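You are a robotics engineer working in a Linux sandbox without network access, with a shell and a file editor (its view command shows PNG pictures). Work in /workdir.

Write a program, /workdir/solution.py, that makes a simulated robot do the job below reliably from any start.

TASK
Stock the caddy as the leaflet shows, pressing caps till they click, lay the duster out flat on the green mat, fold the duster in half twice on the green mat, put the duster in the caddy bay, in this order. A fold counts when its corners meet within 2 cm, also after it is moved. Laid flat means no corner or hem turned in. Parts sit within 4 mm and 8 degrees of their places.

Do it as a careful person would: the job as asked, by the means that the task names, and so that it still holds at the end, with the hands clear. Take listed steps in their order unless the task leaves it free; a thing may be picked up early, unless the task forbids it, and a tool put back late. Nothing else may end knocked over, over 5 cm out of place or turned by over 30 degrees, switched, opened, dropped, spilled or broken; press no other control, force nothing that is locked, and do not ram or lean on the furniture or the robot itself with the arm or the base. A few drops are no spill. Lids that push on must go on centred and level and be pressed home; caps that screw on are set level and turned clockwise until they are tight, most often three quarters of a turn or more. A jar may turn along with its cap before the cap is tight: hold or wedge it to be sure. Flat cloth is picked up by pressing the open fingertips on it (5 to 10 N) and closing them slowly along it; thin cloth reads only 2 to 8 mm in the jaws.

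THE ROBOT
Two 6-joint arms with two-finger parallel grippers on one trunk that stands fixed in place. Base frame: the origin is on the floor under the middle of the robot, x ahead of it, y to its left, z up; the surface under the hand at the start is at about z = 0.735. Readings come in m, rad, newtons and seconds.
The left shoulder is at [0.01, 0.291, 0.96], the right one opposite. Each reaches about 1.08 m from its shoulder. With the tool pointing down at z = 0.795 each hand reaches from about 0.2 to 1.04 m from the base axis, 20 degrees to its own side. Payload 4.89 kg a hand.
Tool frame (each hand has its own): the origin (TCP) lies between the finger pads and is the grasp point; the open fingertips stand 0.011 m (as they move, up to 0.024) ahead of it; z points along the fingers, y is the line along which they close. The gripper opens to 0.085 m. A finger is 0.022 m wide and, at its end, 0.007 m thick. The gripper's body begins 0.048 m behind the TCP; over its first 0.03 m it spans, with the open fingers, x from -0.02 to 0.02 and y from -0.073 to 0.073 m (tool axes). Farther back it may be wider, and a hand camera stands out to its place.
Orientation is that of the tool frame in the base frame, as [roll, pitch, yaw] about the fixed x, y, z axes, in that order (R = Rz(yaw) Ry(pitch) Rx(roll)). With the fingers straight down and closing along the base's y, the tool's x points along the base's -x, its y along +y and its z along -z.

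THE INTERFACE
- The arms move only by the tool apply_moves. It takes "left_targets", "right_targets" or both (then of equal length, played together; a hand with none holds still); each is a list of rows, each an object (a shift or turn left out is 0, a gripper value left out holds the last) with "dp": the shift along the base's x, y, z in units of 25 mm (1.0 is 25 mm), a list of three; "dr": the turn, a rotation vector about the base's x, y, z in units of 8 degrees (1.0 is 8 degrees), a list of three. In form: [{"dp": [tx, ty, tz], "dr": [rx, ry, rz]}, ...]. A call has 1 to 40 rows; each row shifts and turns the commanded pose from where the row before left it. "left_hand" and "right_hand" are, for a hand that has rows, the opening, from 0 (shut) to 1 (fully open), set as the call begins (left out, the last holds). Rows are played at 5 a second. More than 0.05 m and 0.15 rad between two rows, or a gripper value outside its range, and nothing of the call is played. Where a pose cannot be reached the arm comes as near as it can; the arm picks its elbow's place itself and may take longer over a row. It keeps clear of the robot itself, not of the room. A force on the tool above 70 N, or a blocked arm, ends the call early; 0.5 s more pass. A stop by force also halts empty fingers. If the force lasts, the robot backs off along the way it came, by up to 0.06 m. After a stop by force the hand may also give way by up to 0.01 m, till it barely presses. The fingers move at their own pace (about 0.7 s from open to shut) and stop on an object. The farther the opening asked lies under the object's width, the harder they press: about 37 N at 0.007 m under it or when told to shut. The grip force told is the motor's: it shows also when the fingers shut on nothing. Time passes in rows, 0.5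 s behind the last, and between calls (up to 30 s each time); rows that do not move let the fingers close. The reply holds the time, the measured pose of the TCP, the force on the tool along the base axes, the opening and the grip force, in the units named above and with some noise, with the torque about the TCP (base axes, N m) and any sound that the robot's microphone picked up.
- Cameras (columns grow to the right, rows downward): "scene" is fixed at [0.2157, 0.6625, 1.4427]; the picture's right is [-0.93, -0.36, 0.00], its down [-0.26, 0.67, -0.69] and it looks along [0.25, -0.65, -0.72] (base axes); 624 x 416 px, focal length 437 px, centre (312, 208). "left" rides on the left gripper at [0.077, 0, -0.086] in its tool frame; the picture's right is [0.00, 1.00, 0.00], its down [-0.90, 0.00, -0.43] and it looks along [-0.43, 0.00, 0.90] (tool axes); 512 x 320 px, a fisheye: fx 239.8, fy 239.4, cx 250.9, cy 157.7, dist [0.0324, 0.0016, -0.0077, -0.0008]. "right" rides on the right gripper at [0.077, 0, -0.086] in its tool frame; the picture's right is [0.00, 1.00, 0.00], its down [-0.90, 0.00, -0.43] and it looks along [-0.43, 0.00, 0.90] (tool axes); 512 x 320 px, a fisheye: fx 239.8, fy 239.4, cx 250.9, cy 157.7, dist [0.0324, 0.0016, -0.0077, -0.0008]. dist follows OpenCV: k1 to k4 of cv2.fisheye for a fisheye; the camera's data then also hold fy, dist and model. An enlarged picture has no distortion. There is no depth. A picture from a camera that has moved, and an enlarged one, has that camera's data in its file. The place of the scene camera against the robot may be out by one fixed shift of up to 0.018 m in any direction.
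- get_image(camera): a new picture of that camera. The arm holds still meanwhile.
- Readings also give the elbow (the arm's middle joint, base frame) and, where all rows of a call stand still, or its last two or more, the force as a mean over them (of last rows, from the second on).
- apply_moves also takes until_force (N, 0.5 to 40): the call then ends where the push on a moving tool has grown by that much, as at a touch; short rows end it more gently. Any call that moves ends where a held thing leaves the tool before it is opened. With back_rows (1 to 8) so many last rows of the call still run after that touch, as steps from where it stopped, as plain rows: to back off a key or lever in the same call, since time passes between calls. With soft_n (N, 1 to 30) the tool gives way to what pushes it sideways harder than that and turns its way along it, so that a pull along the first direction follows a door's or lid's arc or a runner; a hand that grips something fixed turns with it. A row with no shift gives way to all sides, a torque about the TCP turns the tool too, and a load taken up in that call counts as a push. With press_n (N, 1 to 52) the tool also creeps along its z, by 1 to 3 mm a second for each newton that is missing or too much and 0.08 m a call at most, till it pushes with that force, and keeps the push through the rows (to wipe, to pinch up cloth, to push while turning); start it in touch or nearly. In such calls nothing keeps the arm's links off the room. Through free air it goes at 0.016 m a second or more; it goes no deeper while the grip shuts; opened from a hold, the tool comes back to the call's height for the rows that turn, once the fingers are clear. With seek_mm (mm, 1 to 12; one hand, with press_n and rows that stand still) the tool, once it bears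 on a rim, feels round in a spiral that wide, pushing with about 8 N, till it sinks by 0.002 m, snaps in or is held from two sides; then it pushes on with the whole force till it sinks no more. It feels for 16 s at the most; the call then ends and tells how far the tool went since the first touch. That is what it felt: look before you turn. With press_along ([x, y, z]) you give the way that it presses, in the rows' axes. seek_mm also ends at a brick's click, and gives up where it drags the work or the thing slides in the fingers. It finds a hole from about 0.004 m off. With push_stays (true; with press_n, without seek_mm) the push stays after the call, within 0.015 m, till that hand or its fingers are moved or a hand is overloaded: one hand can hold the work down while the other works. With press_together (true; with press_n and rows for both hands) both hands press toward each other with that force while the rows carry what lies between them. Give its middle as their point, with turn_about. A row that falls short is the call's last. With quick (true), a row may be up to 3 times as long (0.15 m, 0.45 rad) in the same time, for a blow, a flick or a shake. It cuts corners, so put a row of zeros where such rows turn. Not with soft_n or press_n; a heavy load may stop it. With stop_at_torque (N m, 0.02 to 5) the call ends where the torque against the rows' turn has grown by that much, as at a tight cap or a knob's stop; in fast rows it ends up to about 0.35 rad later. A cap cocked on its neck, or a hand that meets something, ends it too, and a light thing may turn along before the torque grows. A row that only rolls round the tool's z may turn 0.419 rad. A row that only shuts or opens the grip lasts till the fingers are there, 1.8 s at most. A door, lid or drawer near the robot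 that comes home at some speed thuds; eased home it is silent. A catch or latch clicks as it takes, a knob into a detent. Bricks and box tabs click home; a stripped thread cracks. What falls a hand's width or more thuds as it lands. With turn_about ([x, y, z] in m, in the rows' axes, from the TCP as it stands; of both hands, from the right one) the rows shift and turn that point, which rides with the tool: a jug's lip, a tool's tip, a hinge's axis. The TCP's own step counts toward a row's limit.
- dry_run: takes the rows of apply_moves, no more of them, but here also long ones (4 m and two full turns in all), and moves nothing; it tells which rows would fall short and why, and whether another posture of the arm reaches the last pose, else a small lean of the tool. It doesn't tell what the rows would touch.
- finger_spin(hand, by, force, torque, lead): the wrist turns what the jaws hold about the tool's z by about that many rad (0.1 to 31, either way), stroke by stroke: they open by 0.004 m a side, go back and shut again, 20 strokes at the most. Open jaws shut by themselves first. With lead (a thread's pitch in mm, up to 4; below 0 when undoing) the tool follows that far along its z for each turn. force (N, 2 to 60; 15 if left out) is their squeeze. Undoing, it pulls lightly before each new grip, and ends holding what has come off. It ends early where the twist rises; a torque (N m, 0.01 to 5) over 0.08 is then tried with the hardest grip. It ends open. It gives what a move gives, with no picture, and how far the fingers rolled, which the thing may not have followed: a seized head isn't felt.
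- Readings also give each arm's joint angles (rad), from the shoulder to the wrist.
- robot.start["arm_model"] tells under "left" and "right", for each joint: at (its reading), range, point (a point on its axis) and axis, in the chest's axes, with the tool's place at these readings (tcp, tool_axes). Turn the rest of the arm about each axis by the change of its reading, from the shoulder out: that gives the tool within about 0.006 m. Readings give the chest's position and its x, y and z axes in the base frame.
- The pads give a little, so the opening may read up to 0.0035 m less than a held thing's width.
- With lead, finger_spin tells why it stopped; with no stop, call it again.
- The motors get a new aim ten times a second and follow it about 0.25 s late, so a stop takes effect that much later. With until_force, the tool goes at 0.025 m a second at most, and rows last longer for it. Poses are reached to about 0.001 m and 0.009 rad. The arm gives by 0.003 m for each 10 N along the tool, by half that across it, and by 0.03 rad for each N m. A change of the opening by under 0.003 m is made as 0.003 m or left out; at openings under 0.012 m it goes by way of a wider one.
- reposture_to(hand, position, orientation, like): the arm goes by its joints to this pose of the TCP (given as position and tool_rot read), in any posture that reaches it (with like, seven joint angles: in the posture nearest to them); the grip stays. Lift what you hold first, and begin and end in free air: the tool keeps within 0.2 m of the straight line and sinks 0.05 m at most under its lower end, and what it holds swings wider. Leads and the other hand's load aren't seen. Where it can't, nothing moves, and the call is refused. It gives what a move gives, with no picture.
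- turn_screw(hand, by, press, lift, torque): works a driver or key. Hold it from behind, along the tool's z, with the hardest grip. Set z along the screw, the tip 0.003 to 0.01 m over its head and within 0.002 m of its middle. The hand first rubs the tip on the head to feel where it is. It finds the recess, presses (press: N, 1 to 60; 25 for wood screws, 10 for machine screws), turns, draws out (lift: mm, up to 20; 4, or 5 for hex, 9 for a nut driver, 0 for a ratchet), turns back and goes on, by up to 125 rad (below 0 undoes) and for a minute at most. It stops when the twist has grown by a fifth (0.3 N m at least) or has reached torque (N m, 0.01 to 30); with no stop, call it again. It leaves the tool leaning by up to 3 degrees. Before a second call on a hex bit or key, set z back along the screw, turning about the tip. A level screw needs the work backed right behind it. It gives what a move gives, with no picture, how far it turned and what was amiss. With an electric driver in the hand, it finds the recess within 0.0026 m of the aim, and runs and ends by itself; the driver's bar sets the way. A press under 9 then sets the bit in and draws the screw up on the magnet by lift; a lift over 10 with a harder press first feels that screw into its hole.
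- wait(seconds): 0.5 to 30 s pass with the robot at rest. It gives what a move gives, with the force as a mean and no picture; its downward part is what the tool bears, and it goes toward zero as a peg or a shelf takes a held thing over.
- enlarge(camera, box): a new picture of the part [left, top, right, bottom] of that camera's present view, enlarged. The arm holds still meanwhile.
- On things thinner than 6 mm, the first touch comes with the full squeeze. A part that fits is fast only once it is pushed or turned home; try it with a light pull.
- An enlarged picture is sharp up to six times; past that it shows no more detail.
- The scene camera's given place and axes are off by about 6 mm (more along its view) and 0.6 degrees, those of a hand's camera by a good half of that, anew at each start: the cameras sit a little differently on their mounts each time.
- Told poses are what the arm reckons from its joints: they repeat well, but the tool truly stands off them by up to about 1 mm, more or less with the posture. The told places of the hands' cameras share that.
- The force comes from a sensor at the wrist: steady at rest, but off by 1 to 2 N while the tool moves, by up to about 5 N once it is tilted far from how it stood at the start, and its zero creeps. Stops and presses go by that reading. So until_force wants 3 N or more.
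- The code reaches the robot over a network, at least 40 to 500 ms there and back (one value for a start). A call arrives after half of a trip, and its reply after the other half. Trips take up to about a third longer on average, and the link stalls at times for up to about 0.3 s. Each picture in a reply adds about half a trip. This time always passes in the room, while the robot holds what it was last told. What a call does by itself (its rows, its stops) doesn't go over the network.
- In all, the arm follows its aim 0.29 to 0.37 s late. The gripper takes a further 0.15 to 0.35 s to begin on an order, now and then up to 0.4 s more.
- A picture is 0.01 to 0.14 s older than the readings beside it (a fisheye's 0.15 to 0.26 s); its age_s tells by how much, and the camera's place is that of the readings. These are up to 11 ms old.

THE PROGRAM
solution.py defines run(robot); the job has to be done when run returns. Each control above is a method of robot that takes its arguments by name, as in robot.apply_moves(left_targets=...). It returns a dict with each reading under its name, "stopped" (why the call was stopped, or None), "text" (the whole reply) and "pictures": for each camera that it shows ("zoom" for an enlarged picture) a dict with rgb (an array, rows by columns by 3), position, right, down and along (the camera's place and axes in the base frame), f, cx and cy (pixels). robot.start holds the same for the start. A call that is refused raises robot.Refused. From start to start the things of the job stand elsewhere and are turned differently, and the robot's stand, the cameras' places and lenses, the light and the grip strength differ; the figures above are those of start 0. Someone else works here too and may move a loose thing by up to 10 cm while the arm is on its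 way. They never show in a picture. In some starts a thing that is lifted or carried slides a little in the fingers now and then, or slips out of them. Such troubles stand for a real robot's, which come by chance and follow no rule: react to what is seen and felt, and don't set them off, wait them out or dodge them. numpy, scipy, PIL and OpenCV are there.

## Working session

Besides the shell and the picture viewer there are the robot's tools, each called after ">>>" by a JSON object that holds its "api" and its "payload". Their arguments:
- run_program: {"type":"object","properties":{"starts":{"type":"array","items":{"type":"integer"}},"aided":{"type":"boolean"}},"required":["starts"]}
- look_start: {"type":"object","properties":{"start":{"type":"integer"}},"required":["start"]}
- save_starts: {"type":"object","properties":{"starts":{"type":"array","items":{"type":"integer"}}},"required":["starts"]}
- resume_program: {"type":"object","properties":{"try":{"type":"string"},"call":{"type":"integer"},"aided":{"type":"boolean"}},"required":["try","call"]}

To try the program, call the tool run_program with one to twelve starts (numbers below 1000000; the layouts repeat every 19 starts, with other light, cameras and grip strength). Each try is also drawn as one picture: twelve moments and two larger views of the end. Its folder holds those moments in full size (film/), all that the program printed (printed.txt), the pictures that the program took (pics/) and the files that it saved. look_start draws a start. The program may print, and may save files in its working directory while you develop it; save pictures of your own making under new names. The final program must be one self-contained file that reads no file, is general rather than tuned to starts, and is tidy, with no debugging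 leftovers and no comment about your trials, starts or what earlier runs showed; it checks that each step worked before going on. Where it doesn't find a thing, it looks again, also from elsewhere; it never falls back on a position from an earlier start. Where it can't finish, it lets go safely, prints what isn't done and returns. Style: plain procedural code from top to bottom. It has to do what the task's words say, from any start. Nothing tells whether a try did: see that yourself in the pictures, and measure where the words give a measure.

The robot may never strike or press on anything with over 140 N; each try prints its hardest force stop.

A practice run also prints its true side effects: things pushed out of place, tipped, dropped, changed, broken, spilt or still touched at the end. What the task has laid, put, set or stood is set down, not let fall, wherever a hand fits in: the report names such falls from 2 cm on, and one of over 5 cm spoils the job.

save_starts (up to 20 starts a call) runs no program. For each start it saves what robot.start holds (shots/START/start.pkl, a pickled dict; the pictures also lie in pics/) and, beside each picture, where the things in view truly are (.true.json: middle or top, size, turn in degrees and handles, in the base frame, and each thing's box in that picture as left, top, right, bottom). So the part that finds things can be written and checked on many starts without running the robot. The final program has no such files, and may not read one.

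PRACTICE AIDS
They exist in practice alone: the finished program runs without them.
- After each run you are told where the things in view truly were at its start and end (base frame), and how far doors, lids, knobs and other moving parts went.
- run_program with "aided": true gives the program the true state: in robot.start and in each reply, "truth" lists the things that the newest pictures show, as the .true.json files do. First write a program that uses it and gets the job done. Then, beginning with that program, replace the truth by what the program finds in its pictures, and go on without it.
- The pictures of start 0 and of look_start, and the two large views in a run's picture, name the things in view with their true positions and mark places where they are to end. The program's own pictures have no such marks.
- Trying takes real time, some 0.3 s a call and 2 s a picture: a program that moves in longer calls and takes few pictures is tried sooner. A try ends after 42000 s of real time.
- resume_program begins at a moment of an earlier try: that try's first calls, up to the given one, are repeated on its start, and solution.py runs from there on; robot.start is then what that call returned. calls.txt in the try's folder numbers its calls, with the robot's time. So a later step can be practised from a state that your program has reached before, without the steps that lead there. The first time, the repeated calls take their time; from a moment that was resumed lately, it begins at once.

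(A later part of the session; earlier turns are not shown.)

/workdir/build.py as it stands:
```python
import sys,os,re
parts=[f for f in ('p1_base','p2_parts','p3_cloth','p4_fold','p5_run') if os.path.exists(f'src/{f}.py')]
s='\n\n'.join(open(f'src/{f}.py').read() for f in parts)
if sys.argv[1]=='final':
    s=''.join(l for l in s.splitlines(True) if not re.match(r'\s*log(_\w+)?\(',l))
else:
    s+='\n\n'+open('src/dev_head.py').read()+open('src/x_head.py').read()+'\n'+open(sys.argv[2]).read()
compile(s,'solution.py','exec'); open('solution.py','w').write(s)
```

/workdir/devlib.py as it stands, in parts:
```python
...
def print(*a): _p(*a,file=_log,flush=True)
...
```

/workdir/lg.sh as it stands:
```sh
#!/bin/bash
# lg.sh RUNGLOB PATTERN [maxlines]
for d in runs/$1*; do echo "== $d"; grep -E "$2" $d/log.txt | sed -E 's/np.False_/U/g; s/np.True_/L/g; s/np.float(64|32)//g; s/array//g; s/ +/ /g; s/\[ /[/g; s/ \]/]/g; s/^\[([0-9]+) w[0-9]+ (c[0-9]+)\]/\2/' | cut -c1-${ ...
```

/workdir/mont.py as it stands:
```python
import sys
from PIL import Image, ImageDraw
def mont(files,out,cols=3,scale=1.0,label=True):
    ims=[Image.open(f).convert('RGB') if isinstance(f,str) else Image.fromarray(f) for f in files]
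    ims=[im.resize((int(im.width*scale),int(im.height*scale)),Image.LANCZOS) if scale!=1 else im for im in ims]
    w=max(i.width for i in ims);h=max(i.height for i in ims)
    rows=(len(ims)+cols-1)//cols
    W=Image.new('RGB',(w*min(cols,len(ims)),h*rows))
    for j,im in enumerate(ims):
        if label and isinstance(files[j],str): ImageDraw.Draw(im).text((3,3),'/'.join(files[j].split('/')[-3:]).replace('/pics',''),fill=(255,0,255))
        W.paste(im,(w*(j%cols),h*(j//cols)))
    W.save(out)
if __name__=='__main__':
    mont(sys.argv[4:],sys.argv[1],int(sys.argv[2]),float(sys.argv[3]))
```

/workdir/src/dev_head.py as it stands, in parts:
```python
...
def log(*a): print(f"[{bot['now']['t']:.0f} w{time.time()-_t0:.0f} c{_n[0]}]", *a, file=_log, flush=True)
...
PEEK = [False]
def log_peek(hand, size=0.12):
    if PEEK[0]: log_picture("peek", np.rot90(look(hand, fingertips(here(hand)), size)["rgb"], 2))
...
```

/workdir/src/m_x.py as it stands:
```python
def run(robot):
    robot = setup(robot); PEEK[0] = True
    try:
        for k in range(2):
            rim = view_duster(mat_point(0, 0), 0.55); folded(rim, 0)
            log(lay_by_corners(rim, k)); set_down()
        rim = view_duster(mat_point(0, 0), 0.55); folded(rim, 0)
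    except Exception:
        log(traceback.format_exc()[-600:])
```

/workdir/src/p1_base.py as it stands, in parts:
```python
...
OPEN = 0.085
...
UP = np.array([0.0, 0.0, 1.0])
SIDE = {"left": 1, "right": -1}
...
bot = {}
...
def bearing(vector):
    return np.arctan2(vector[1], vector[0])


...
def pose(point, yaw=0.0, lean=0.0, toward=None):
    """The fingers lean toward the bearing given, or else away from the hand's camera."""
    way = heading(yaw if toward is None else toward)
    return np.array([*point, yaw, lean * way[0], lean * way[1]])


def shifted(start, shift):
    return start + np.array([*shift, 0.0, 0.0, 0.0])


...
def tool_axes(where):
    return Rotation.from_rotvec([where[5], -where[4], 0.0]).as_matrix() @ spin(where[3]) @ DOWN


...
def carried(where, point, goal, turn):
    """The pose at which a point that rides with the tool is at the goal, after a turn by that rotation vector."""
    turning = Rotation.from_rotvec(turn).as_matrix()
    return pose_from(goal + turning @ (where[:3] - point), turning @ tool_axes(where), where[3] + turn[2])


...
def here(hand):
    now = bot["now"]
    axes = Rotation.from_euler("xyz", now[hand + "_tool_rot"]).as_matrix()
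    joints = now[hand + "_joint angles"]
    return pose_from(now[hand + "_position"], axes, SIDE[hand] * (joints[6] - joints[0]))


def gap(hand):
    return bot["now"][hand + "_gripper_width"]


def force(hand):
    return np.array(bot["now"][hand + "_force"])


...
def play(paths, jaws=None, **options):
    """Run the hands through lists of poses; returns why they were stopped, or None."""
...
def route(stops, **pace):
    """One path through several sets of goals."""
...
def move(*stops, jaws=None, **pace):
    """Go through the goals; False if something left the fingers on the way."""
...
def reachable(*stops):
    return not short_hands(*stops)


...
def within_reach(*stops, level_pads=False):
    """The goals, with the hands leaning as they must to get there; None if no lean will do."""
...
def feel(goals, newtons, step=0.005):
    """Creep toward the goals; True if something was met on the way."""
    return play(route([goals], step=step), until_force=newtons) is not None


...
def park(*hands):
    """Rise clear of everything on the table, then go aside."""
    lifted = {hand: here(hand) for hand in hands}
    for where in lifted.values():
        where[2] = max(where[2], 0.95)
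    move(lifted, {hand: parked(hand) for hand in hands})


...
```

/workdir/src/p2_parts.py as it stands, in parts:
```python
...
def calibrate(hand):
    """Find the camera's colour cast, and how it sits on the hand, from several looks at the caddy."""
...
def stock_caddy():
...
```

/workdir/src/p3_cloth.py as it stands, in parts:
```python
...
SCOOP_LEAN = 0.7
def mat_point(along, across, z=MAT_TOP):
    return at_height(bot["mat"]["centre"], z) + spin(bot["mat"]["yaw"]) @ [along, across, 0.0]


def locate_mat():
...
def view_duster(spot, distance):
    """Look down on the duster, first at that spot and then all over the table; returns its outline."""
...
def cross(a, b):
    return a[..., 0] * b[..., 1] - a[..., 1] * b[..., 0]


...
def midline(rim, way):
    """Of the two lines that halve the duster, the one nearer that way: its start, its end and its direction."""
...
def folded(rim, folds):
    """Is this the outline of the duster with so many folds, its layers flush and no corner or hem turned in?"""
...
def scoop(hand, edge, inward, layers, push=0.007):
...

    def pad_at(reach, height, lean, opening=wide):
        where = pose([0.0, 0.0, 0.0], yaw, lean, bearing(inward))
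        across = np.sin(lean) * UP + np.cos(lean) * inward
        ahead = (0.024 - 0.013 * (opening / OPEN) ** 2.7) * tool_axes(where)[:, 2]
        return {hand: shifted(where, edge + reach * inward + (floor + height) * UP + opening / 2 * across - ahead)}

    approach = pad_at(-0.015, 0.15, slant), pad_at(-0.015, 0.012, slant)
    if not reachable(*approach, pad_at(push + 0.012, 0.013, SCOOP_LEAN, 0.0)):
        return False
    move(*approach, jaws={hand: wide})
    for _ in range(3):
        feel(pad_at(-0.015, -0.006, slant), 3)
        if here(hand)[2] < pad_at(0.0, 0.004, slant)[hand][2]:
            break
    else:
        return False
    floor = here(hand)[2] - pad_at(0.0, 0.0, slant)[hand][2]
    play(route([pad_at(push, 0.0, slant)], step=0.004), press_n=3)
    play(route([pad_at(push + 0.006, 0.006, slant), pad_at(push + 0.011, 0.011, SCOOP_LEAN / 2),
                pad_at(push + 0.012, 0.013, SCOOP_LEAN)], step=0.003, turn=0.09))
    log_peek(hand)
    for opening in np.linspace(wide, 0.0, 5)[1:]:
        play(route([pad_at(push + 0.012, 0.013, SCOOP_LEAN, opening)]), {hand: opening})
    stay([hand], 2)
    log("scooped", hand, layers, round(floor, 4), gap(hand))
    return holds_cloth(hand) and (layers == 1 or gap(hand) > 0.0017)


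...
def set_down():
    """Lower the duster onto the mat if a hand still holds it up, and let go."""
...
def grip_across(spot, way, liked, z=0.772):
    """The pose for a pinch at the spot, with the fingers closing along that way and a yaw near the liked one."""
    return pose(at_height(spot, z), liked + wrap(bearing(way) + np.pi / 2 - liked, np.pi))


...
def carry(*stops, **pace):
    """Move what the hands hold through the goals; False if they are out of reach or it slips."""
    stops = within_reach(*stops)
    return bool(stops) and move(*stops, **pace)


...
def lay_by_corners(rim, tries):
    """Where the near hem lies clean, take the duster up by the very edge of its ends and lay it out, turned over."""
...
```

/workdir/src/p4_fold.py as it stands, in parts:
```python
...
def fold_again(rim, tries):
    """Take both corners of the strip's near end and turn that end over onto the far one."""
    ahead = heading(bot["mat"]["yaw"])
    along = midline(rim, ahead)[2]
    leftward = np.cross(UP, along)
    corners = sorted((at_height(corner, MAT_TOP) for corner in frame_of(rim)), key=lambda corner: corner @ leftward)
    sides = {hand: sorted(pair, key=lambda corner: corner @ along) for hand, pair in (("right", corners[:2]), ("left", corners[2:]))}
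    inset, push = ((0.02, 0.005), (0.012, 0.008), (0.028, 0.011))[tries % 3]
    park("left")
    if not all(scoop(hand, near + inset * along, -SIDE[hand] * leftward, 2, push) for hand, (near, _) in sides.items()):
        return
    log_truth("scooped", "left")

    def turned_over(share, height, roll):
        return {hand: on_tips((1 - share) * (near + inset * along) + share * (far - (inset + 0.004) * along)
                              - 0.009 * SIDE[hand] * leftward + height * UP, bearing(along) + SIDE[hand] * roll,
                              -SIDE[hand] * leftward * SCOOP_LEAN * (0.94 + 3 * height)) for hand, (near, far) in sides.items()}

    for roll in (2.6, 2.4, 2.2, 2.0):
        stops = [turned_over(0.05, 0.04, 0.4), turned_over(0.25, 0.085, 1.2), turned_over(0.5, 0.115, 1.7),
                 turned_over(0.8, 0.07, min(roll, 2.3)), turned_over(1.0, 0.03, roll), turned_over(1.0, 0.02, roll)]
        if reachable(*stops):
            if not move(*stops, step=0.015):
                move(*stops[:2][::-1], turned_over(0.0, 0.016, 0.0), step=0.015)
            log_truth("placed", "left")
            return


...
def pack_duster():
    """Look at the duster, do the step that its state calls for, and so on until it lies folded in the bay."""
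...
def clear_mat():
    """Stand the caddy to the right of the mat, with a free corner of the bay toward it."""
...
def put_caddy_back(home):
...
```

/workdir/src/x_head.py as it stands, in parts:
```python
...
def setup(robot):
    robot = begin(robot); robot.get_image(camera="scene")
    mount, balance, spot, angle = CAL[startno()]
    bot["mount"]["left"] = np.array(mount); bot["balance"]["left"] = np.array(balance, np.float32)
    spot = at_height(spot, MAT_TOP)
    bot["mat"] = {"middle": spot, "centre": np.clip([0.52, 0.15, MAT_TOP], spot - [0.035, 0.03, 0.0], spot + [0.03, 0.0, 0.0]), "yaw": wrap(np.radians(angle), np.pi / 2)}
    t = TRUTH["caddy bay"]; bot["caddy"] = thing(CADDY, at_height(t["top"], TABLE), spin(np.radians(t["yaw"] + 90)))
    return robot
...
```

```bash
cd /workdir && python3 - <<'E'
import re
p='src/p3_cloth.py'; s=open(p).read()
old=s[s.index("    def pad_at(reach, height, lean, opening=wide):"):s.index("    move(*approach, jaws={hand: wide})")]
new='''    def pad_at(reach, height, lean, opening=wide):
        where = pose([0.0, 0.0, 0.0], yaw, lean, bearing(inward))
        across = np.sin(lean) * UP + np.cos(lean) * inward
        ahead = (0.024 - 0.013 * (opening / OPEN) ** 2.7) * tool_axes(where)[:, 2]
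        middle = edge + reach * inward + (floor + height) * UP + opening / 2 * across
        return {hand: carried(where, ahead, middle, across * np.sign(inward[1]) * tilt * (lean - slant))}

    for tilt in (0.0, 0.25, 0.5, -0.25, 0.75):
        approach = pad_at(-0.015, 0.15, slant), pad_at(-0.015, 0.012, slant)
        if reachable(*approach, *(pad_at(push + 0.012, 0.013, SCOOP_LEAN, opening) for opening in (wide, 0.0))):
            break
    else:
        return False
'''
s=s.replace(old,new)
s=s.replace('log("scooped", hand, layers, round(floor, 4), gap(hand))','log("scooped", hand, layers, tilt, round(floor, 4), gap(hand))')
open(p,'w').write(s)
p='src/p4_fold.py'; s=open(p).read()
old=s[s.index("        stops = [turned_over(0.05, 0.04, 0.4)"):s.index("            if not move(*stops, step=0.015):")]
new='''        stops = within_reach(turned_over(0.05, 0.04, 0.4), turned_over(0.25, 0.085, 1.2), turned_over(0.5, 0.115, 1.7),
                             turned_over(0.8, 0.07, min(roll, 2.3)), turned_over(1.0, 0.03, roll), turned_over(1.0, 0.02, roll))
        if stops:
'''
s=s.replace(old,new)
s=s.replace("move(*stops[:2][::-1], turned_over(0.0, 0.016, 0.0), step=0.015)","carry(*stops[:2][::-1], turned_over(0.0, 0.016, 0.0), step=0.015)")
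open(p,'w').write(s)
E
cat > src/p5_run.py <<'E'
# ---------------------------------------------------------------- the job

def begin(robot):
    bot.update(robot=robot, now=robot.start, lens=robot.start["pictures"], survey=[], lays=[], stocked=[], clicks=0,
               mount={hand: np.zeros(6) for hand in SIDE}, balance={hand: np.ones(3, np.float32) for hand in SIDE})


def do_job():
    park("left", "right")
    calibrate("left")
    locate_mat()
    park("left")
    calibrate("right")
    home = bot["caddy"]
    stock_caddy()
    clear_mat()
    pack_duster()
    put_caddy_back(home)
    park("left", "right")
E
python3 - <<'E'
import numpy as np,sys
sys.path.insert(0,'/workdir')
exec(open('/workdir/src/p1_base.py').read())
inward=np.array([0,-1.,0]); lean=.7
w=pose([0,0,0],0,lean,bearing(inward)); across=np.sin(lean)*UP+np.cos(lean)*inward
for t in (0,.25,.5):
    c=carried(w,np.zeros(3),np.zeros(3),across*np.sign(inward[1])*t*.65); print(c.round(2), (-0.26*tool_axes(c)[:,2]).round(3))
inward=-inward; w=pose([0,0,0],0,lean,bearing(inward)); across=np.sin(lean)*UP+np.cos(lean)*inward
c=carried(w,np.zeros(3),np.zeros(3),across*np.sign(inward[1])*.25*.65); print(c.round(2), (-0.26*tool_axes(c)[:,2]).round(3))
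E
python3 build.py dev src/m_x.py
```

```text
[ 0.   0.   0.   0.   0.  -0.7] [-0.     0.167  0.199]
[ 0.    0.    0.   -0.06 -0.18 -0.69] [0.042 0.165 0.196]
[ 0.    0.    0.   -0.12 -0.35 -0.67] [0.083 0.159 0.188]
[ 0.    0.    0.    0.06 -0.18  0.69] [ 0.042 -0.165  0.196]
```

>>> {"api": "resume_program", "payload": {"try": "032_start0", "call": 172, "aided": true}}

```text
start 0: the program ran to its end; ended at 411 s after 75 calls; force stops 0; side effects: none; picture: runs/051_start0/film.png
truly, at the start (base frame, m): cleaning caddy middle [0.417, -0.156, 0.748], turned -88.0 degrees; cleaner bottle middle [0.706, -0.31, 0.779], turned -120.0 degrees; swab tube middle [0.391, -0.35, 0.77], turned -94.0 degrees; dusting brush middle [0.513, -0.306, 0.775], turned -5.0 degrees; air blower middle [0.398, -0.481, 0.787], turned 50.0 degrees; bottle cap middle [0.591, -0.359, 0.747], turned 0.0 degrees; tube cap middle [0.521, -0.357, 0.745], turned -156.0 degrees; brush cap middle [0.323, -0.324, 0.749], turned 140.0 degrees; duster middle [0.694, -0.178, 0.755], its own corners [[0.612, -0.231, 0.739], [0.607, -0.146, 0.741], [0.744, -0.201, 0.755], [0.746, -0.27, 0.736]], 21% lying open; green mat top [0.458, 0.171, 0.737], turned -86.0 degrees; caddy bay top [0.393, -0.156, 0.741], turned -88.0 degrees; radio housing middle [0.563, -0.574, 0.795], turned -86.0 degrees; short antenna middle [0.628, -0.499, 0.784], turned 94.0 degrees; channel knob middle [0.46, -0.531, 0.745], turned 94.0 degrees; antenna holder middle [0.628, -0.499, 0.747], turned -86.0 degrees; volume knob middle [0.435, -0.612, 0.743], turned 94.0 degrees
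truly, at the end (base frame, m): cleaning caddy middle [0.418, -0.158, 0.748], turned -87.0 degrees; cleaner bottle middle [0.706, -0.31, 0.779], turned -120.0 degrees; swab tube middle [0.391, -0.35, 0.77], turned -94.0 degrees; dusting brush middle [0.513, -0.306, 0.775], turned -5.0 degrees; air blower middle [0.398, -0.481, 0.787], turned 50.0 degrees; bottle cap middle [0.591, -0.359, 0.747], turned 0.0 degrees; tube cap middle [0.521, -0.357, 0.745], turned -156.0 degrees; brush cap middle [0.323, -0.324, 0.749], turned 140.0 degrees; duster middle [0.485, 0.142, 0.739], its own corners [[0.358, -0.016, 0.745], [0.327, 0.266, 0.739], [0.612, 0.297, 0.75], [0.621, 0.032, 0.756]], 97% lying open; green mat top [0.458, 0.171, 0.737], turned -86.0 degrees; caddy bay top [0.394, -0.16, 0.741], turned -87.0 degrees; radio housing middle [0.563, -0.574, 0.795], turned -86.0 degrees; short antenna middle [0.628, -0.499, 0.784], turned 94.0 degrees; channel knob middle [0.46, -0.531, 0.745], turned 94.0 degrees; antenna holder middle [0.628, -0.499, 0.747], turned -86.0 degrees; volume knob middle [0.435, -0.612, 0.743], turned 94.0 degrees
truly, parts that move: spares carton right top flap turns from 90 (shut) to 0 (open) degrees: -0 at the start, -0 to -0 on the way, -0 at the end; spares carton back top flap turns from 90 (shut) to 0 (open) degrees: 0 at the start, 0 to 0 on the way, 0 at the end; spares carton right wall turns from 90 (shut) to 0 (open) degrees: 2 at the start, 2 to 2 on the way, 2 at the end; spares carton back wall turns from 90 (shut) to 0 (open) degrees: 178 at the start, 178 to 178 on the way, 178 at the end; spares carton right bottom flap turns from 90 (shut) to 0 (open) degrees: -0 at the start, -0 to -0 on the way, -0 at the end; spares carton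 back bottom flap turns from 90 (shut) to 0 (open) degrees: 0 at the start, 0 to 0 on the way, 0 at the end
```

```bash
cd /workdir && W=150 ./lg.sh 051 . 40; python3 mont.py v/b.png 4 0.6 runs/051*/peek*.png runs/051*/plan*.png
```

```text
== runs/051_start0
c9 T view 0.97 0.755 [[357, -20, 738], [326, 266, 740], [612, 297, 750], [622, 32, 755]]
c9 folded? 0 share 0.97 [-8. -1. -0. 2.] [3. 4. 28. 7.] -2 21
c10 corner lay
c21 scooped right 1 0.0 0.0 0.0015
c22 DRY left hand would fall short: row 5, 6 (row 5: the arm would meet the robot's body; short by 0.009 m and 0.297 rad; no clear posture reaches t
c33 scooped left 1 0.25 0.0 0.0
c33 True
c42 T view 0.97 0.756 [[356, -12, 742], [327, 266, 739], [612, 297, 750], [621, 32, 756]]
c42 folded? 0 share 0.97 [-14. -0. 2. 2.] [3. 5. 31. 7.] -2 22
c43 corner lay
c54 scooped right 1 0.0 0.0003 0.0021
c55 DRY left hand would fall short: row 5, 6 (row 5: the arm would meet the robot's body; short by 0.008 m and 0.244 rad; no clear posture reaches t
c66 scooped left 1 0.25 0.0002 0.0
c66 True
c75 T view 0.97 0.756 [[358, -16, 745], [327, 266, 739], [612, 297, 750], [621, 32, 756]]
c75 folded? 0 share 0.97 [-11. -0. 0. 2.] [3. 6. 30. 7.] -3 21
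```

View /workdir/v/b.png

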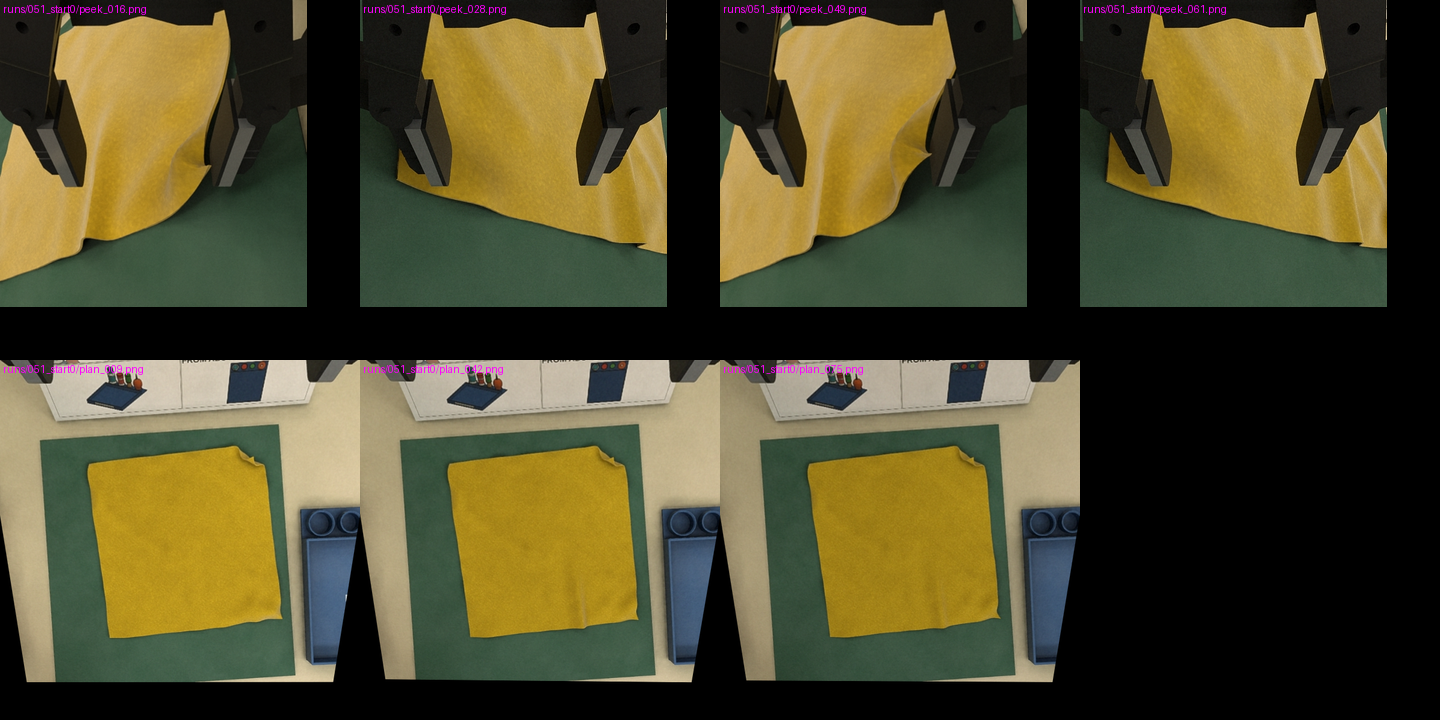

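```bash
cd /workdir && sed -n '180,205p' runs/051_start0/calls.txt | cut -c1-200; cat src/m_scoop049.py | head -32
```

```text
180 297.3 s apply_moves
181 297.5 s enlarge
182 300.6 s apply_moves
183 300.8 s dry_run
184 304.6 s apply_moves
185 306.3 s apply_moves
186 308.3 s apply_moves
187 311.5 s apply_moves
188 311.7 s enlarge
189 313.5 s apply_moves
190 315.2 s apply_moves
191 316.9 s apply_moves
192 318.7 s apply_moves
193 319.9 s apply_moves
194 320.1 s dry_run
195 320.2 s dry_run
196 323.6 s apply_moves
197 325.3 s apply_moves
198 327.3 s apply_moves
199 330.7 s apply_moves
200 330.9 s enlarge
201 332.7 s apply_moves
202 334.4 s apply_moves
203 336.1 s apply_moves
204 337.8 s apply_moves
205 339.0 s apply_moves
def lower_tip(point, inward, lean, opening, yaw):
    where = np.array([0.0, 0.0, 0.0, yaw, *(lean * inward[:2])])
    across = np.sin(lean) * UP + np.cos(lean) * inward
    return shifted(where, point + opening / 2 * across - (0.024 - 0.013 * (opening / OPEN) ** 2.7) * tool_axes(where)[:, 2])
def pk(hand, size=0.12): log_picture("peek", np.rot90(look(hand, fingertips(here(hand)), size)["rgb"], 2))
def T(tag):
    bot["robot"].get_image(camera="scene"); log(" T", tag, np.round(np.array(TRUTH["duster"]["own_corners"]) * 1000).astype(int).tolist(), [np.round(fingertips(here(h)) * 1000).astype(int).tolist() for h in SIDE])
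def scoop(edges, wide=0.055, first=0.08, last=0.7):
    def at(reach, height, lean, opening=wide):
        return {h: lower_tip(edge + reach * inward + (floors[h] + height) * UP, inward, lean, opening, grip_across(edge, inward, 0.0)[3]) for h, (edge, inward) in edges.items()}
    floors = dict.fromkeys(edges, 0.0)
    move(at(-0.015, 0.13, first), at(-0.015, 0.012, first), jaws=dict.fromkeys(edges, wide))
    for h in edges:
        feel({h: at(-0.015, -0.006, first)[h]}, 3)
        floors[h] = here(h)[2] - at(0, 0, first)[h][2]
        log("floor", round(floors[h], 4), force(h), bot["now"][h + "_wrist_torque"])
    h = next(iter(edges))
    play(route([at(0.005, 0.0, first)], step=0.004), press_n=3)
    play(route([at(0.011, 0.006, first), at(0.016, 0.011, 0.35), at(0.017, 0.012, last)], step=0.003, turn=0.09)); pk(h); T("flicked")
    for opening in np.linspace(wide, 0.0, 5)[1:]:
        play(route([at(0.017, 0.012, last, opening)]), dict.fromkeys(edges, opening))
    stay(list(edges), 2); move(at(0.01, 0.012, last, 0.0)); pk(h); T("shut"); log("gap", [gap(h) for h in edges])
def run(robot):
    robot = setup(robot)
    try:
        rim = close_view(mat_point(0, 0)); ahead = heading(bot["mat"]["yaw"])
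        near, far, along = midline(rim, ahead); hem, fold, inward = midline(rim, np.cross(ahead, UP))
        half = length(far - near) / 2 - 0.02; move({"left": parked("left")})
        edges = {"left": (hem - half * along, inward), "right": (fold - half * along, -inward)}
        for h in ("right", "left"): scoop({h: edges[h]})
        g = {h: here(h) for h in SIDE}
        def over(s, height, roll):
```

```bash
cd /workdir && grep -h floor runs/04[6-9]*/log.txt | cut -c1-150; cat > src/m_x.py <<'E'
def run(robot):
    robot = setup(robot); PEEK[0] = True
    try:
        rim = view_duster(mat_point(0, 0), 0.55)
        hem, _, inward = midline(rim, np.array([0, -1., 0])); along = np.cross(UP, inward); hand = "left"
        for off, slant, mode in ((-0.13, 0.08, "press"), (0.13, 0.044, "plain"), (0.0, 0.044, "rows")):
            edge = hem + off * along; wide = 0.055; floor = 0.0; yaw = grip_across(edge, inward, 0.0)[3]
            def pad_at(reach, height, lean, opening=wide):
                where = pose([0.0, 0.0, 0.0], yaw, lean, bearing(inward))
                across = np.sin(lean) * UP + np.cos(lean) * inward
                ahead = (0.024 - 0.013 * (opening / OPEN) ** 2.7) * tool_axes(where)[:, 2]
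                return {hand: shifted(where, edge + reach * inward + (floor + height) * UP + opening / 2 * across - ahead)}
            def tell(tag): log(tag, round((here(hand)[2] - pad_at(0, 0, slant)[hand][2]) * 1000, 2), here(hand)[4:].round(3), force(hand), bot["now"]["left_wrist_torque"])
            move(pad_at(-0.015, 0.1, slant), pad_at(-0.015, 0.012, slant), jaws={hand: wide}); tell(mode)
            feel(pad_at(-0.015, -0.006, slant), 3); tell("touch")
            floor = here(hand)[2] - pad_at(0.0, 0.0, slant)[hand][2]
            if mode == "rows":
                for r in np.linspace(-0.011, 0.007, 5): play(route([pad_at(r, 0.0, slant)], step=0.005), press_n=3); tell("row")
            else:
                play(route([pad_at(0.007, 0.0, slant)], step=0.004), **({"press_n": 3} if mode == "press" else {})); tell("pushed")
            log_peek(hand)
            move(pad_at(0.013, 0.006, slant), step=0.003); log_peek(hand)
            move(pad_at(-0.02, 0.01, slant), pad_at(-0.02, 0.1, slant), step=0.015)
    except Exception:
        log(traceback.format_exc()[-600:])
E
python3 build.py dev src/m_x.py
```

```text
[366 w188 c8] floor 0.0002 [ 0.  -0.1  1.3] [-0.03, -0.02, 0.0]
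[388 w309 c24] floor 0.0002 [1.2 0.9 0.5] [-0.14, 0.13, 0.02]
[367 w13 c8] floor 0.0107 [-0.3  1.4 -0.4] [-0.09, -0.05, 0.0]
[368 w17 c9] floor 0.0005 [ 0.4 -0.2  0.8] [-0.04, 0.1, 0.04]
[370 w22 c9] floor 0.0001 [0.8 0.9 2. ] [-0.08, 0.11, 0.0]
[390 w124 c23] floor 0.0002 [0.5 0.2 1.7] [0.0, 0.1, 0.01]
[434 w313 c52] floor 0.0004 [0.8 1.  1.2] [-0.21, 0.14, 0.03]
```

>>> {"api": "resume_program", "payload": {"try": "032_start0", "call": 172, "aided": true}}

```text
start 0: the program ran to its end; ended at 333 s after 34 calls; force stops 0; side effects: none; picture: runs/052_start0/film.png
truly, at the start (base frame, m): cleaning caddy middle [0.417, -0.156, 0.748], turned -88.0 degrees; cleaner bottle middle [0.706, -0.31, 0.779], turned -120.0 degrees; swab tube middle [0.391, -0.35, 0.77], turned -94.0 degrees; dusting brush middle [0.513, -0.306, 0.775], turned -5.0 degrees; air blower middle [0.398, -0.481, 0.787], turned 50.0 degrees; bottle cap middle [0.591, -0.359, 0.747], turned 0.0 degrees; tube cap middle [0.521, -0.357, 0.745], turned -156.0 degrees; brush cap middle [0.323, -0.324, 0.749], turned 140.0 degrees; duster middle [0.694, -0.178, 0.755], its own corners [[0.612, -0.231, 0.739], [0.607, -0.146, 0.741], [0.744, -0.201, 0.755], [0.746, -0.27, 0.736]], 21% lying open; green mat top [0.458, 0.171, 0.737], turned -86.0 degrees; caddy bay top [0.393, -0.156, 0.741], turned -88.0 degrees; radio housing middle [0.563, -0.574, 0.795], turned -86.0 degrees; short antenna middle [0.628, -0.499, 0.784], turned 94.0 degrees; channel knob middle [0.46, -0.531, 0.745], turned 94.0 degrees; antenna holder middle [0.628, -0.499, 0.747], turned -86.0 degrees; volume knob middle [0.435, -0.612, 0.743], turned 94.0 degrees
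truly, at the end (base frame, m): cleaning caddy middle [0.417, -0.156, 0.748], turned -88.0 degrees; cleaner bottle middle [0.706, -0.31, 0.779], turned -120.0 degrees; swab tube middle [0.391, -0.35, 0.77], turned -94.0 degrees; dusting brush middle [0.513, -0.306, 0.775], turned -5.0 degrees; air blower middle [0.398, -0.481, 0.787], turned 50.0 degrees; bottle cap middle [0.591, -0.359, 0.747], turned 0.0 degrees; tube cap middle [0.521, -0.357, 0.745], turned -156.0 degrees; brush cap middle [0.323, -0.324, 0.749], turned 140.0 degrees; duster middle [0.486, 0.141, 0.739], its own corners [[0.357, -0.02, 0.738], [0.329, 0.267, 0.74], [0.611, 0.293, 0.75], [0.622, 0.032, 0.755]], 96% lying open; green mat top [0.458, 0.171, 0.737], turned -86.0 degrees; caddy bay top [0.393, -0.156, 0.741], turned -88.0 degrees; red tape gun middle [0.407, 0.482, 0.764], turned 14.0 degrees; leaflet middle [0.796, 0.153, 0.868], turned -86.0 degrees; radio housing middle [0.563, -0.574, 0.795], turned -86.0 degrees; short antenna middle [0.628, -0.499, 0.784], turned 94.0 degrees; channel knob middle [0.46, -0.531, 0.745], turned 94.0 degrees
```

```bash
cd /workdir && W=150 ./lg.sh 052 . 40; python3 mont.py v/b.png 6 0.5 runs/052*/peek*.png
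```

```text
== runs/052_start0
c9 T view 0.97 0.755 [[357, -20, 738], [326, 266, 740], [612, 297, 750], [622, 32, 755]]
c10 press 12.58 [0.007 -0.082] [-0.2 0.5 0.9] [-0.07, -0.05, 0.02]
c11 touch 0.08 [0.015 -0.073] [0.7 0.2 1.] [-0.14, -0.03, 0.0]
c12 pushed 0.0 [0.009 -0.082] [-0.3 0.8 1.3] [0.04, 0.02, 0.0]
c17 plain 12.52 [-0. -0.048] [0.2 0.9 0.6] [-0.13, 0.02, 0.01]
c18 touch 0.02 [0.009 -0.043] [-0.4 -0.5 1.7] [0.03, -0.06, 0.01]
c19 pushed 0.0 [0.002 -0.048] [0.2 0.5 0.9] [-0.07, 0.03, -0.01]
c24 rows 11.92 [0.008 -0.045] [0.2 1.1 0.9] [-0.15, 0.02, 0.01]
c25 touch -0.08 [0.007 -0.041] [-0.1 -0.9 2.] [0.02, -0.04, 0.0]
c26 row 0.1 [0.008 -0.041] [0.6 2.4 2.7] [0.09, 0.06, -0.05]
c27 row 0.0 [0.004 -0.045] [-1.2 3.3 3.6] [0.11, -0.06, 0.06]
c28 row -0.2 [0.005 -0.041] [-0.2 3.5 2.5] [-0.06, 0.02, 0.02]
c29 row 0.0 [0.003 -0.044] [-1.8 2.5 3.] [0.09, -0.08, 0.06]
c30 row -0.2 [0.005 -0.041] [0.2 3.3 3.7] [0.08, 0.07, -0.01]
```

View /workdir/v/b.png

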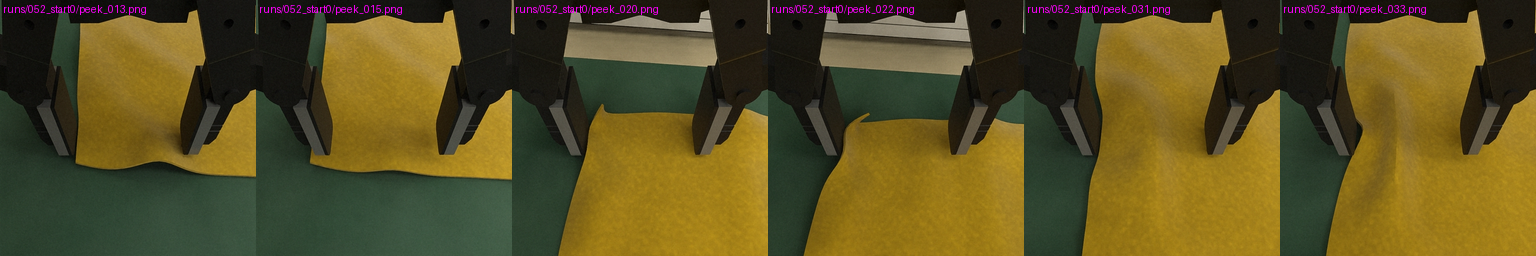

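```bash
cd /workdir && python3 - <<'E'
p='src/p3_cloth.py'; s=open(p).read()
old=s[s.index("    play(route([pad_at(push, 0.0, slant)], step=0.004), press_n=3)"):s.index("    log_peek(hand)\n    for opening in np.linspace(wide")]
new='''    play(route([pad_at(push - 0.002, -0.0003, slant), pad_at(push + 0.001, 0.0012, slant), pad_at(push + 0.006, 0.006, slant),
                pad_at(push + 0.011, 0.011, SCOOP_LEAN / 2), pad_at(push + 0.012, 0.013, SCOOP_LEAN)], step=0.0035, turn=0.09))
'''
s=s.replace(old,new)
open(p,'w').write(s)
E
cat > src/m_x.py <<'E'
def run(robot):
    robot = setup(robot); PEEK[0] = True
    try:
        for k in range(2):
            rim = view_duster(mat_point(0, 0), 0.55); folded(rim, 0)
            log(lay_by_corners(rim, k)); set_down()
        rim = view_duster(mat_point(0, 0), 0.55); folded(rim, 0)
    except Exception:
        log(traceback.format_exc()[-600:])
E
python3 build.py dev src/m_x.py
```

```text
(no output)
```

>>> {"api": "resume_program", "payload": {"try": "032_start0", "call": 172, "aided": true}}

```text
start 0: the program ran to its end; ended at 340 s after 35 calls; force stops 0; side effects: none; picture: runs/053_start0/film.png
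truly, at the start (base frame, m): cleaning caddy middle [0.417, -0.156, 0.748], turned -88.0 degrees; cleaner bottle middle [0.706, -0.31, 0.779], turned -120.0 degrees; swab tube middle [0.391, -0.35, 0.77], turned -94.0 degrees; dusting brush middle [0.513, -0.306, 0.775], turned -5.0 degrees; air blower middle [0.398, -0.481, 0.787], turned 50.0 degrees; bottle cap middle [0.591, -0.359, 0.747], turned 0.0 degrees; tube cap middle [0.521, -0.357, 0.745], turned -156.0 degrees; brush cap middle [0.323, -0.324, 0.749], turned 140.0 degrees; duster middle [0.694, -0.178, 0.755], its own corners [[0.612, -0.231, 0.739], [0.607, -0.146, 0.741], [0.744, -0.201, 0.755], [0.746, -0.27, 0.736]], 21% lying open; green mat top [0.458, 0.171, 0.737], turned -86.0 degrees; caddy bay top [0.393, -0.156, 0.741], turned -88.0 degrees; radio housing middle [0.563, -0.574, 0.795], turned -86.0 degrees; short antenna middle [0.628, -0.499, 0.784], turned 94.0 degrees; channel knob middle [0.46, -0.531, 0.745], turned 94.0 degrees; antenna holder middle [0.628, -0.499, 0.747], turned -86.0 degrees; volume knob middle [0.435, -0.612, 0.743], turned 94.0 degrees
truly, at the end (base frame, m): cleaning caddy middle [0.418, -0.159, 0.748], turned -87.0 degrees; cleaner bottle middle [0.706, -0.31, 0.779], turned -120.0 degrees; swab tube middle [0.391, -0.35, 0.77], turned -94.0 degrees; dusting brush middle [0.513, -0.306, 0.775], turned -5.0 degrees; air blower middle [0.398, -0.481, 0.787], turned 50.0 degrees; bottle cap middle [0.591, -0.359, 0.747], turned 0.0 degrees; tube cap middle [0.521, -0.357, 0.745], turned -156.0 degrees; brush cap middle [0.323, -0.324, 0.749], turned 140.0 degrees; duster middle [0.485, 0.142, 0.739], its own corners [[0.357, -0.009, 0.745], [0.326, 0.266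, 0.74], [0.612, 0.297, 0.75], [0.622, 0.032, 0.755]], 97% lying open; green mat top [0.458, 0.171, 0.737], turned -86.0 degrees; caddy bay top [0.394, -0.16, 0.741], turned -87.0 degrees; radio housing middle [0.563, -0.574, 0.795], turned -86.0 degrees; short antenna middle [0.628, -0.499, 0.784], turned 94.0 degrees; channel knob middle [0.46, -0.531, 0.745], turned 94.0 degrees; antenna holder middle [0.628, -0.499, 0.747], turned -86.0 degrees; volume knob middle [0.435, -0.612, 0.743], turned 94.0 degrees
truly, parts that move: spares carton right top flap turns from 90 (shut) to 0 (open) degrees: -0 at the start, -0 to -0 on the way, -0 at the end; spares carton back top flap turns from 90 (shut) to 0 (open) degrees: 0 at the start, 0 to 0 on the way, 0 at the end; spares carton right wall turns from 90 (shut) to 0 (open) degrees: 2 at the start, 2 to 2 on the way, 2 at the end; spares carton back wall turns from 90 (shut) to 0 (open) degrees: 178 at the start, 178 to 178 on the way, 178 at the end
```

```bash
cd /workdir && W=150 ./lg.sh 053 . 40; python3 mont.py v/b.png 4 0.55 runs/053*/peek*.png runs/053*/plan*.png
```

```text
== runs/053_start0
c9 T view 0.97 0.755 [[357, -20, 738], [326, 266, 740], [612, 297, 750], [622, 32, 755]]
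c9 folded? 0 share 0.97 [-8. -1. -0. 2.] [3. 4. 28. 7.] -2 21
c10 corner lay
c20 scooped right 1 0.0 -0.0003 0.0
c20 True
c29 T view 0.97 0.755 [[357, -9, 745], [326, 266, 740], [612, 297, 750], [622, 32, 755]]
c29 folded? 0 share 0.97 [-11. 0. 1. 1.] [3. 14. 30. 7.] -3 21
c29 False
c35 T view 0.97 0.755 [[357, -9, 745], [326, 266, 740], [612, 297, 750], [622, 32, 755]]
c35 folded? 0 share 0.97 [-11. 0. 1. 1.] [3. 12. 30. 7.] -3 21
```

View /workdir/v/b.png

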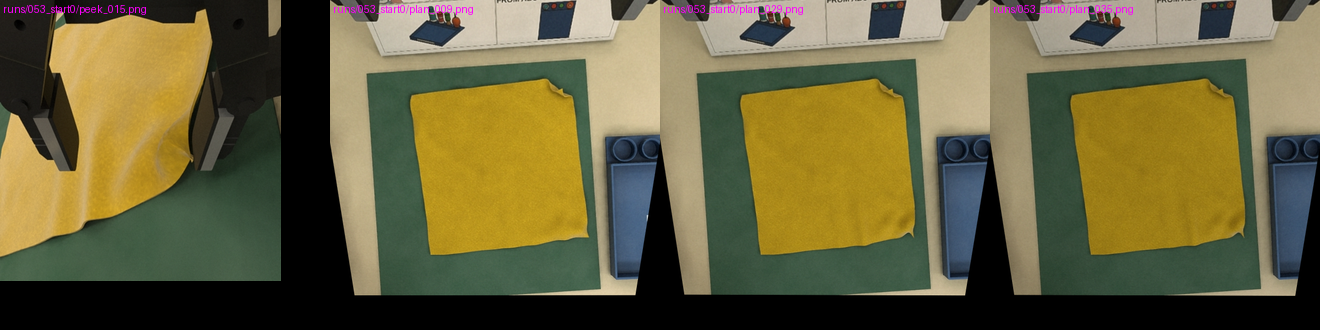

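```bash
cd /workdir; grep -n "^def " old/p4_049.py old/p3_049.py | cut -c1-90 | head -50; awk '/^def smooth_corner/,/^def fold/' old/p4_049.py | head -70; W=160 ./lg.sh 032 'T |flat|lack|wipe|corner' 14 | head -10
```

```text
old/p4_049.py:3:def frame_of(rim):
old/p4_049.py:12:def smooth_corner(corner, middle, lack):
old/p4_049.py:29:def midline(rim, way):
old/p4_049.py:38:def lay_doubled(bites, way, end, tip):
old/p4_049.py:63:def slip_off(hands, way, run=0.04):
old/p4_049.py:70:def fold_once(rim):
old/p4_049.py:82:def fold_again(rim):
old/p4_049.py:103:def take_packet(rim):
old/p4_049.py:127:def close_view(spot):
old/p3_049.py:7:def mat_point(along, across, z=MAT_TOP):
old/p3_049.py:11:def locate_mat():
old/p3_049.py:30:def duster_outline(view, centre, z=MAT_TOP + 0.002):
old/p3_049.py:47:def view_duster():
old/p3_049.py:58:def cross(a, b):
old/p3_049.py:62:def area(rim):
old/p3_049.py:66:def rim_at(rim, mark):
old/p3_049.py:70:def stretch_of(rim, first, last):
old/p3_049.py:74:def bulge(points):
old/p3_049.py:78:def tip_at(rim, mark):
old/p3_049.py:86:def tips_of(rim, arm=28):
old/p3_049.py:93:def likely_edges(rim):
old/p3_049.py:108:def four_corners(rim):
old/p3_049.py:117:def lies_flat(rim):
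old/p3_049.py:128:def holds_cloth(hand):
old/p3_049.py:132:def pinch(goals, opening=0.04, layers=1):
old/p3_049.py:156:def let_go():
old/p3_049.py:163:def grip_across(spot, way, liked, z=0.772):
old/p3_049.py:168:def stretch():
old/p3_049.py:178:def pair_poses(along, height, span, yaws, tip=0.42):
old/p3_049.py:184:def carry(*stops, **pace):
old/p3_049.py:190:def lay_out(twists=(0.0, 0.0)):
old/p3_049.py:208:def trail_out(yaw):
old/p3_049.py:227:def take_trailing_hem():
old/p3_049.py:250:def open_by_trailing(rim, attempt):
old/p3_049.py:263:def lay_by_edge(first, last):
old/p3_049.py:281:def spread_duster(rim):
def smooth_corner(corner, middle, lack):
    """Stroke a corner outward with the shut fingertips, just clear of the cloth that lies flat."""
    hand = "left" if corner[1] > middle[1] else "right"
    out = unit(corner - middle)
    first, last = (grip_across(corner - back * out, out, -SIDE[hand] * 0.6) for back in (lack + 0.005, -0.035))
    stops = within_reach(*({hand: where} for where in (raised(first, 0.88), first, last)))
    if not stops:
        return
    move(*stops[:2], jaws={hand: 0.045})
    feel({hand: raised(here(hand), 0.752)}, 3)
    low = shifted(here(hand), 0.0065 * UP)
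    log("wipe", hand, round(lack, 3), here(hand)[2].round(4), force(hand))
    play(route([{hand: low}, {hand: raised(stops[2][hand], low[2])}], step=0.008))
    play(route([{hand: raised(stops[2][hand], 0.79)}], step=0.008))
    move({hand: raised(here(hand), 0.88)})


def midline(rim, way):
    """Of the two lines that halve the duster, the one nearer that way: its start, its end and its direction."""
    frame = frame_of(rim)
    halves = np.array([at_height(point, MAT_TOP) for point in (frame + np.roll(frame, 1, axis=0)) / 2])
    ways = unit(halves - np.roll(halves, 2, axis=0))
    k = np.argmax(ways @ way)
    return halves[k - 2], halves[k], ways[k]


def lay_doubled(bites, way, end, tip):
    """Both hands hold the duster by its middle line, each with that much of it between the pads.

    Lift it with that line level, so that the halves hang together, and draw it out along the way to the end."""
    grips = {hand: here(hand) for hand in SIDE}
    crests = {hand: fingertips(grips[hand]) - bites[hand] * tool_axes(grips[hand])[:, 2] for hand in SIDE}
    middle = (crests["left"] + crests["right"]) / 2
    swing = wrap(bearing(way) + np.pi / 2 - bearing(crests["left"] - crests["right"]), np.pi)

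    def held(spot, height, swung=1.0, tipped=0.0):
        turn = Rotation.from_rotvec(tipped * tip * np.cross(UP, way)) * Rotation.from_rotvec(swung * swing * UP)
        return {hand: carried(grips[hand], crests[hand],
                              at_height(spot + spin(swung * swing) @ (crests[hand] - middle),
                                        MAT_TOP + max(height, 0.009 + bites[hand] * np.cos(tip))), turn.as_rotvec())
                for hand in SIDE}

    stops = within_reach(held(middle, 0.175, 0.0), held(end - 0.17 * way, 0.175), held(end - 0.16 * way, 0.15),
                         held(end - 0.10 * way, 0.11, 1.0, 0.3), held(end - 0.008 * way, 0.035, 1.0, 1.0), held(end, 0.0, 1.0, 1.0))
    if not stops or not move(*stops[:2], step=0.012):
        return False
    log_truth("hangs", "right")
    log("gaps", gap("left"), gap("right"))
    return move(*stops[2:], step=0.012)


def slip_off(hands, way, run=0.04):
    """Open the fingers and draw them off the fold level, which tips it over flat."""
    set_jaws({hand: gap(hand) + 0.012 for hand in hands})
    away = {hand: shifted(here(hand), run * way + 0.004 * UP) for hand in hands}
    play(route([away, {hand: shifted(away[hand], 0.06 * UP) for hand in hands}], step=0.012))


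def fold_once(rim):
== runs/032_start0
c6 T view 0.97 0.755 [[357, -20, 738], [326, 266, 740], [612, 297, 750], [622, 32, 755]]
c9 wipe right 0.028 0.7602 [0.4 0.4 1.6]
c17 T view 0.99 0.75 [[384, -43, 738], [355, 250, 740], [643, 274, 749], [664, -1, 739]]
c17 flat? 0.992 [0.291 0.289 0.277 0.289] [0.005 0.014 0.005 0.005]
c32 T lifted 0.08 0.901 [[31, -281, -147], [-17, 3, -151], [13, 3, -152], [29, -271, -143]]
c36 T turned 0.08 0.9 [[-280, -24, -150], [7, 16, -150], [3, -11, -151], [-270, -28, -145]]
c43 T view 0.52 0.751 [[322, 230, 745], [615, 249, 748], [614, 252, 738], [329, 220, 747]]
c56 T up 0.43 0.794 [[-103, -374, -357], [125, -357, -355], [134, -348, -362], [-99, -384, -357]]
c70 T closed 0.4 0.794 [[-101, 16, -30], [95, 32, -29], [112, 39, -34], [-109, 9, -24]]
```

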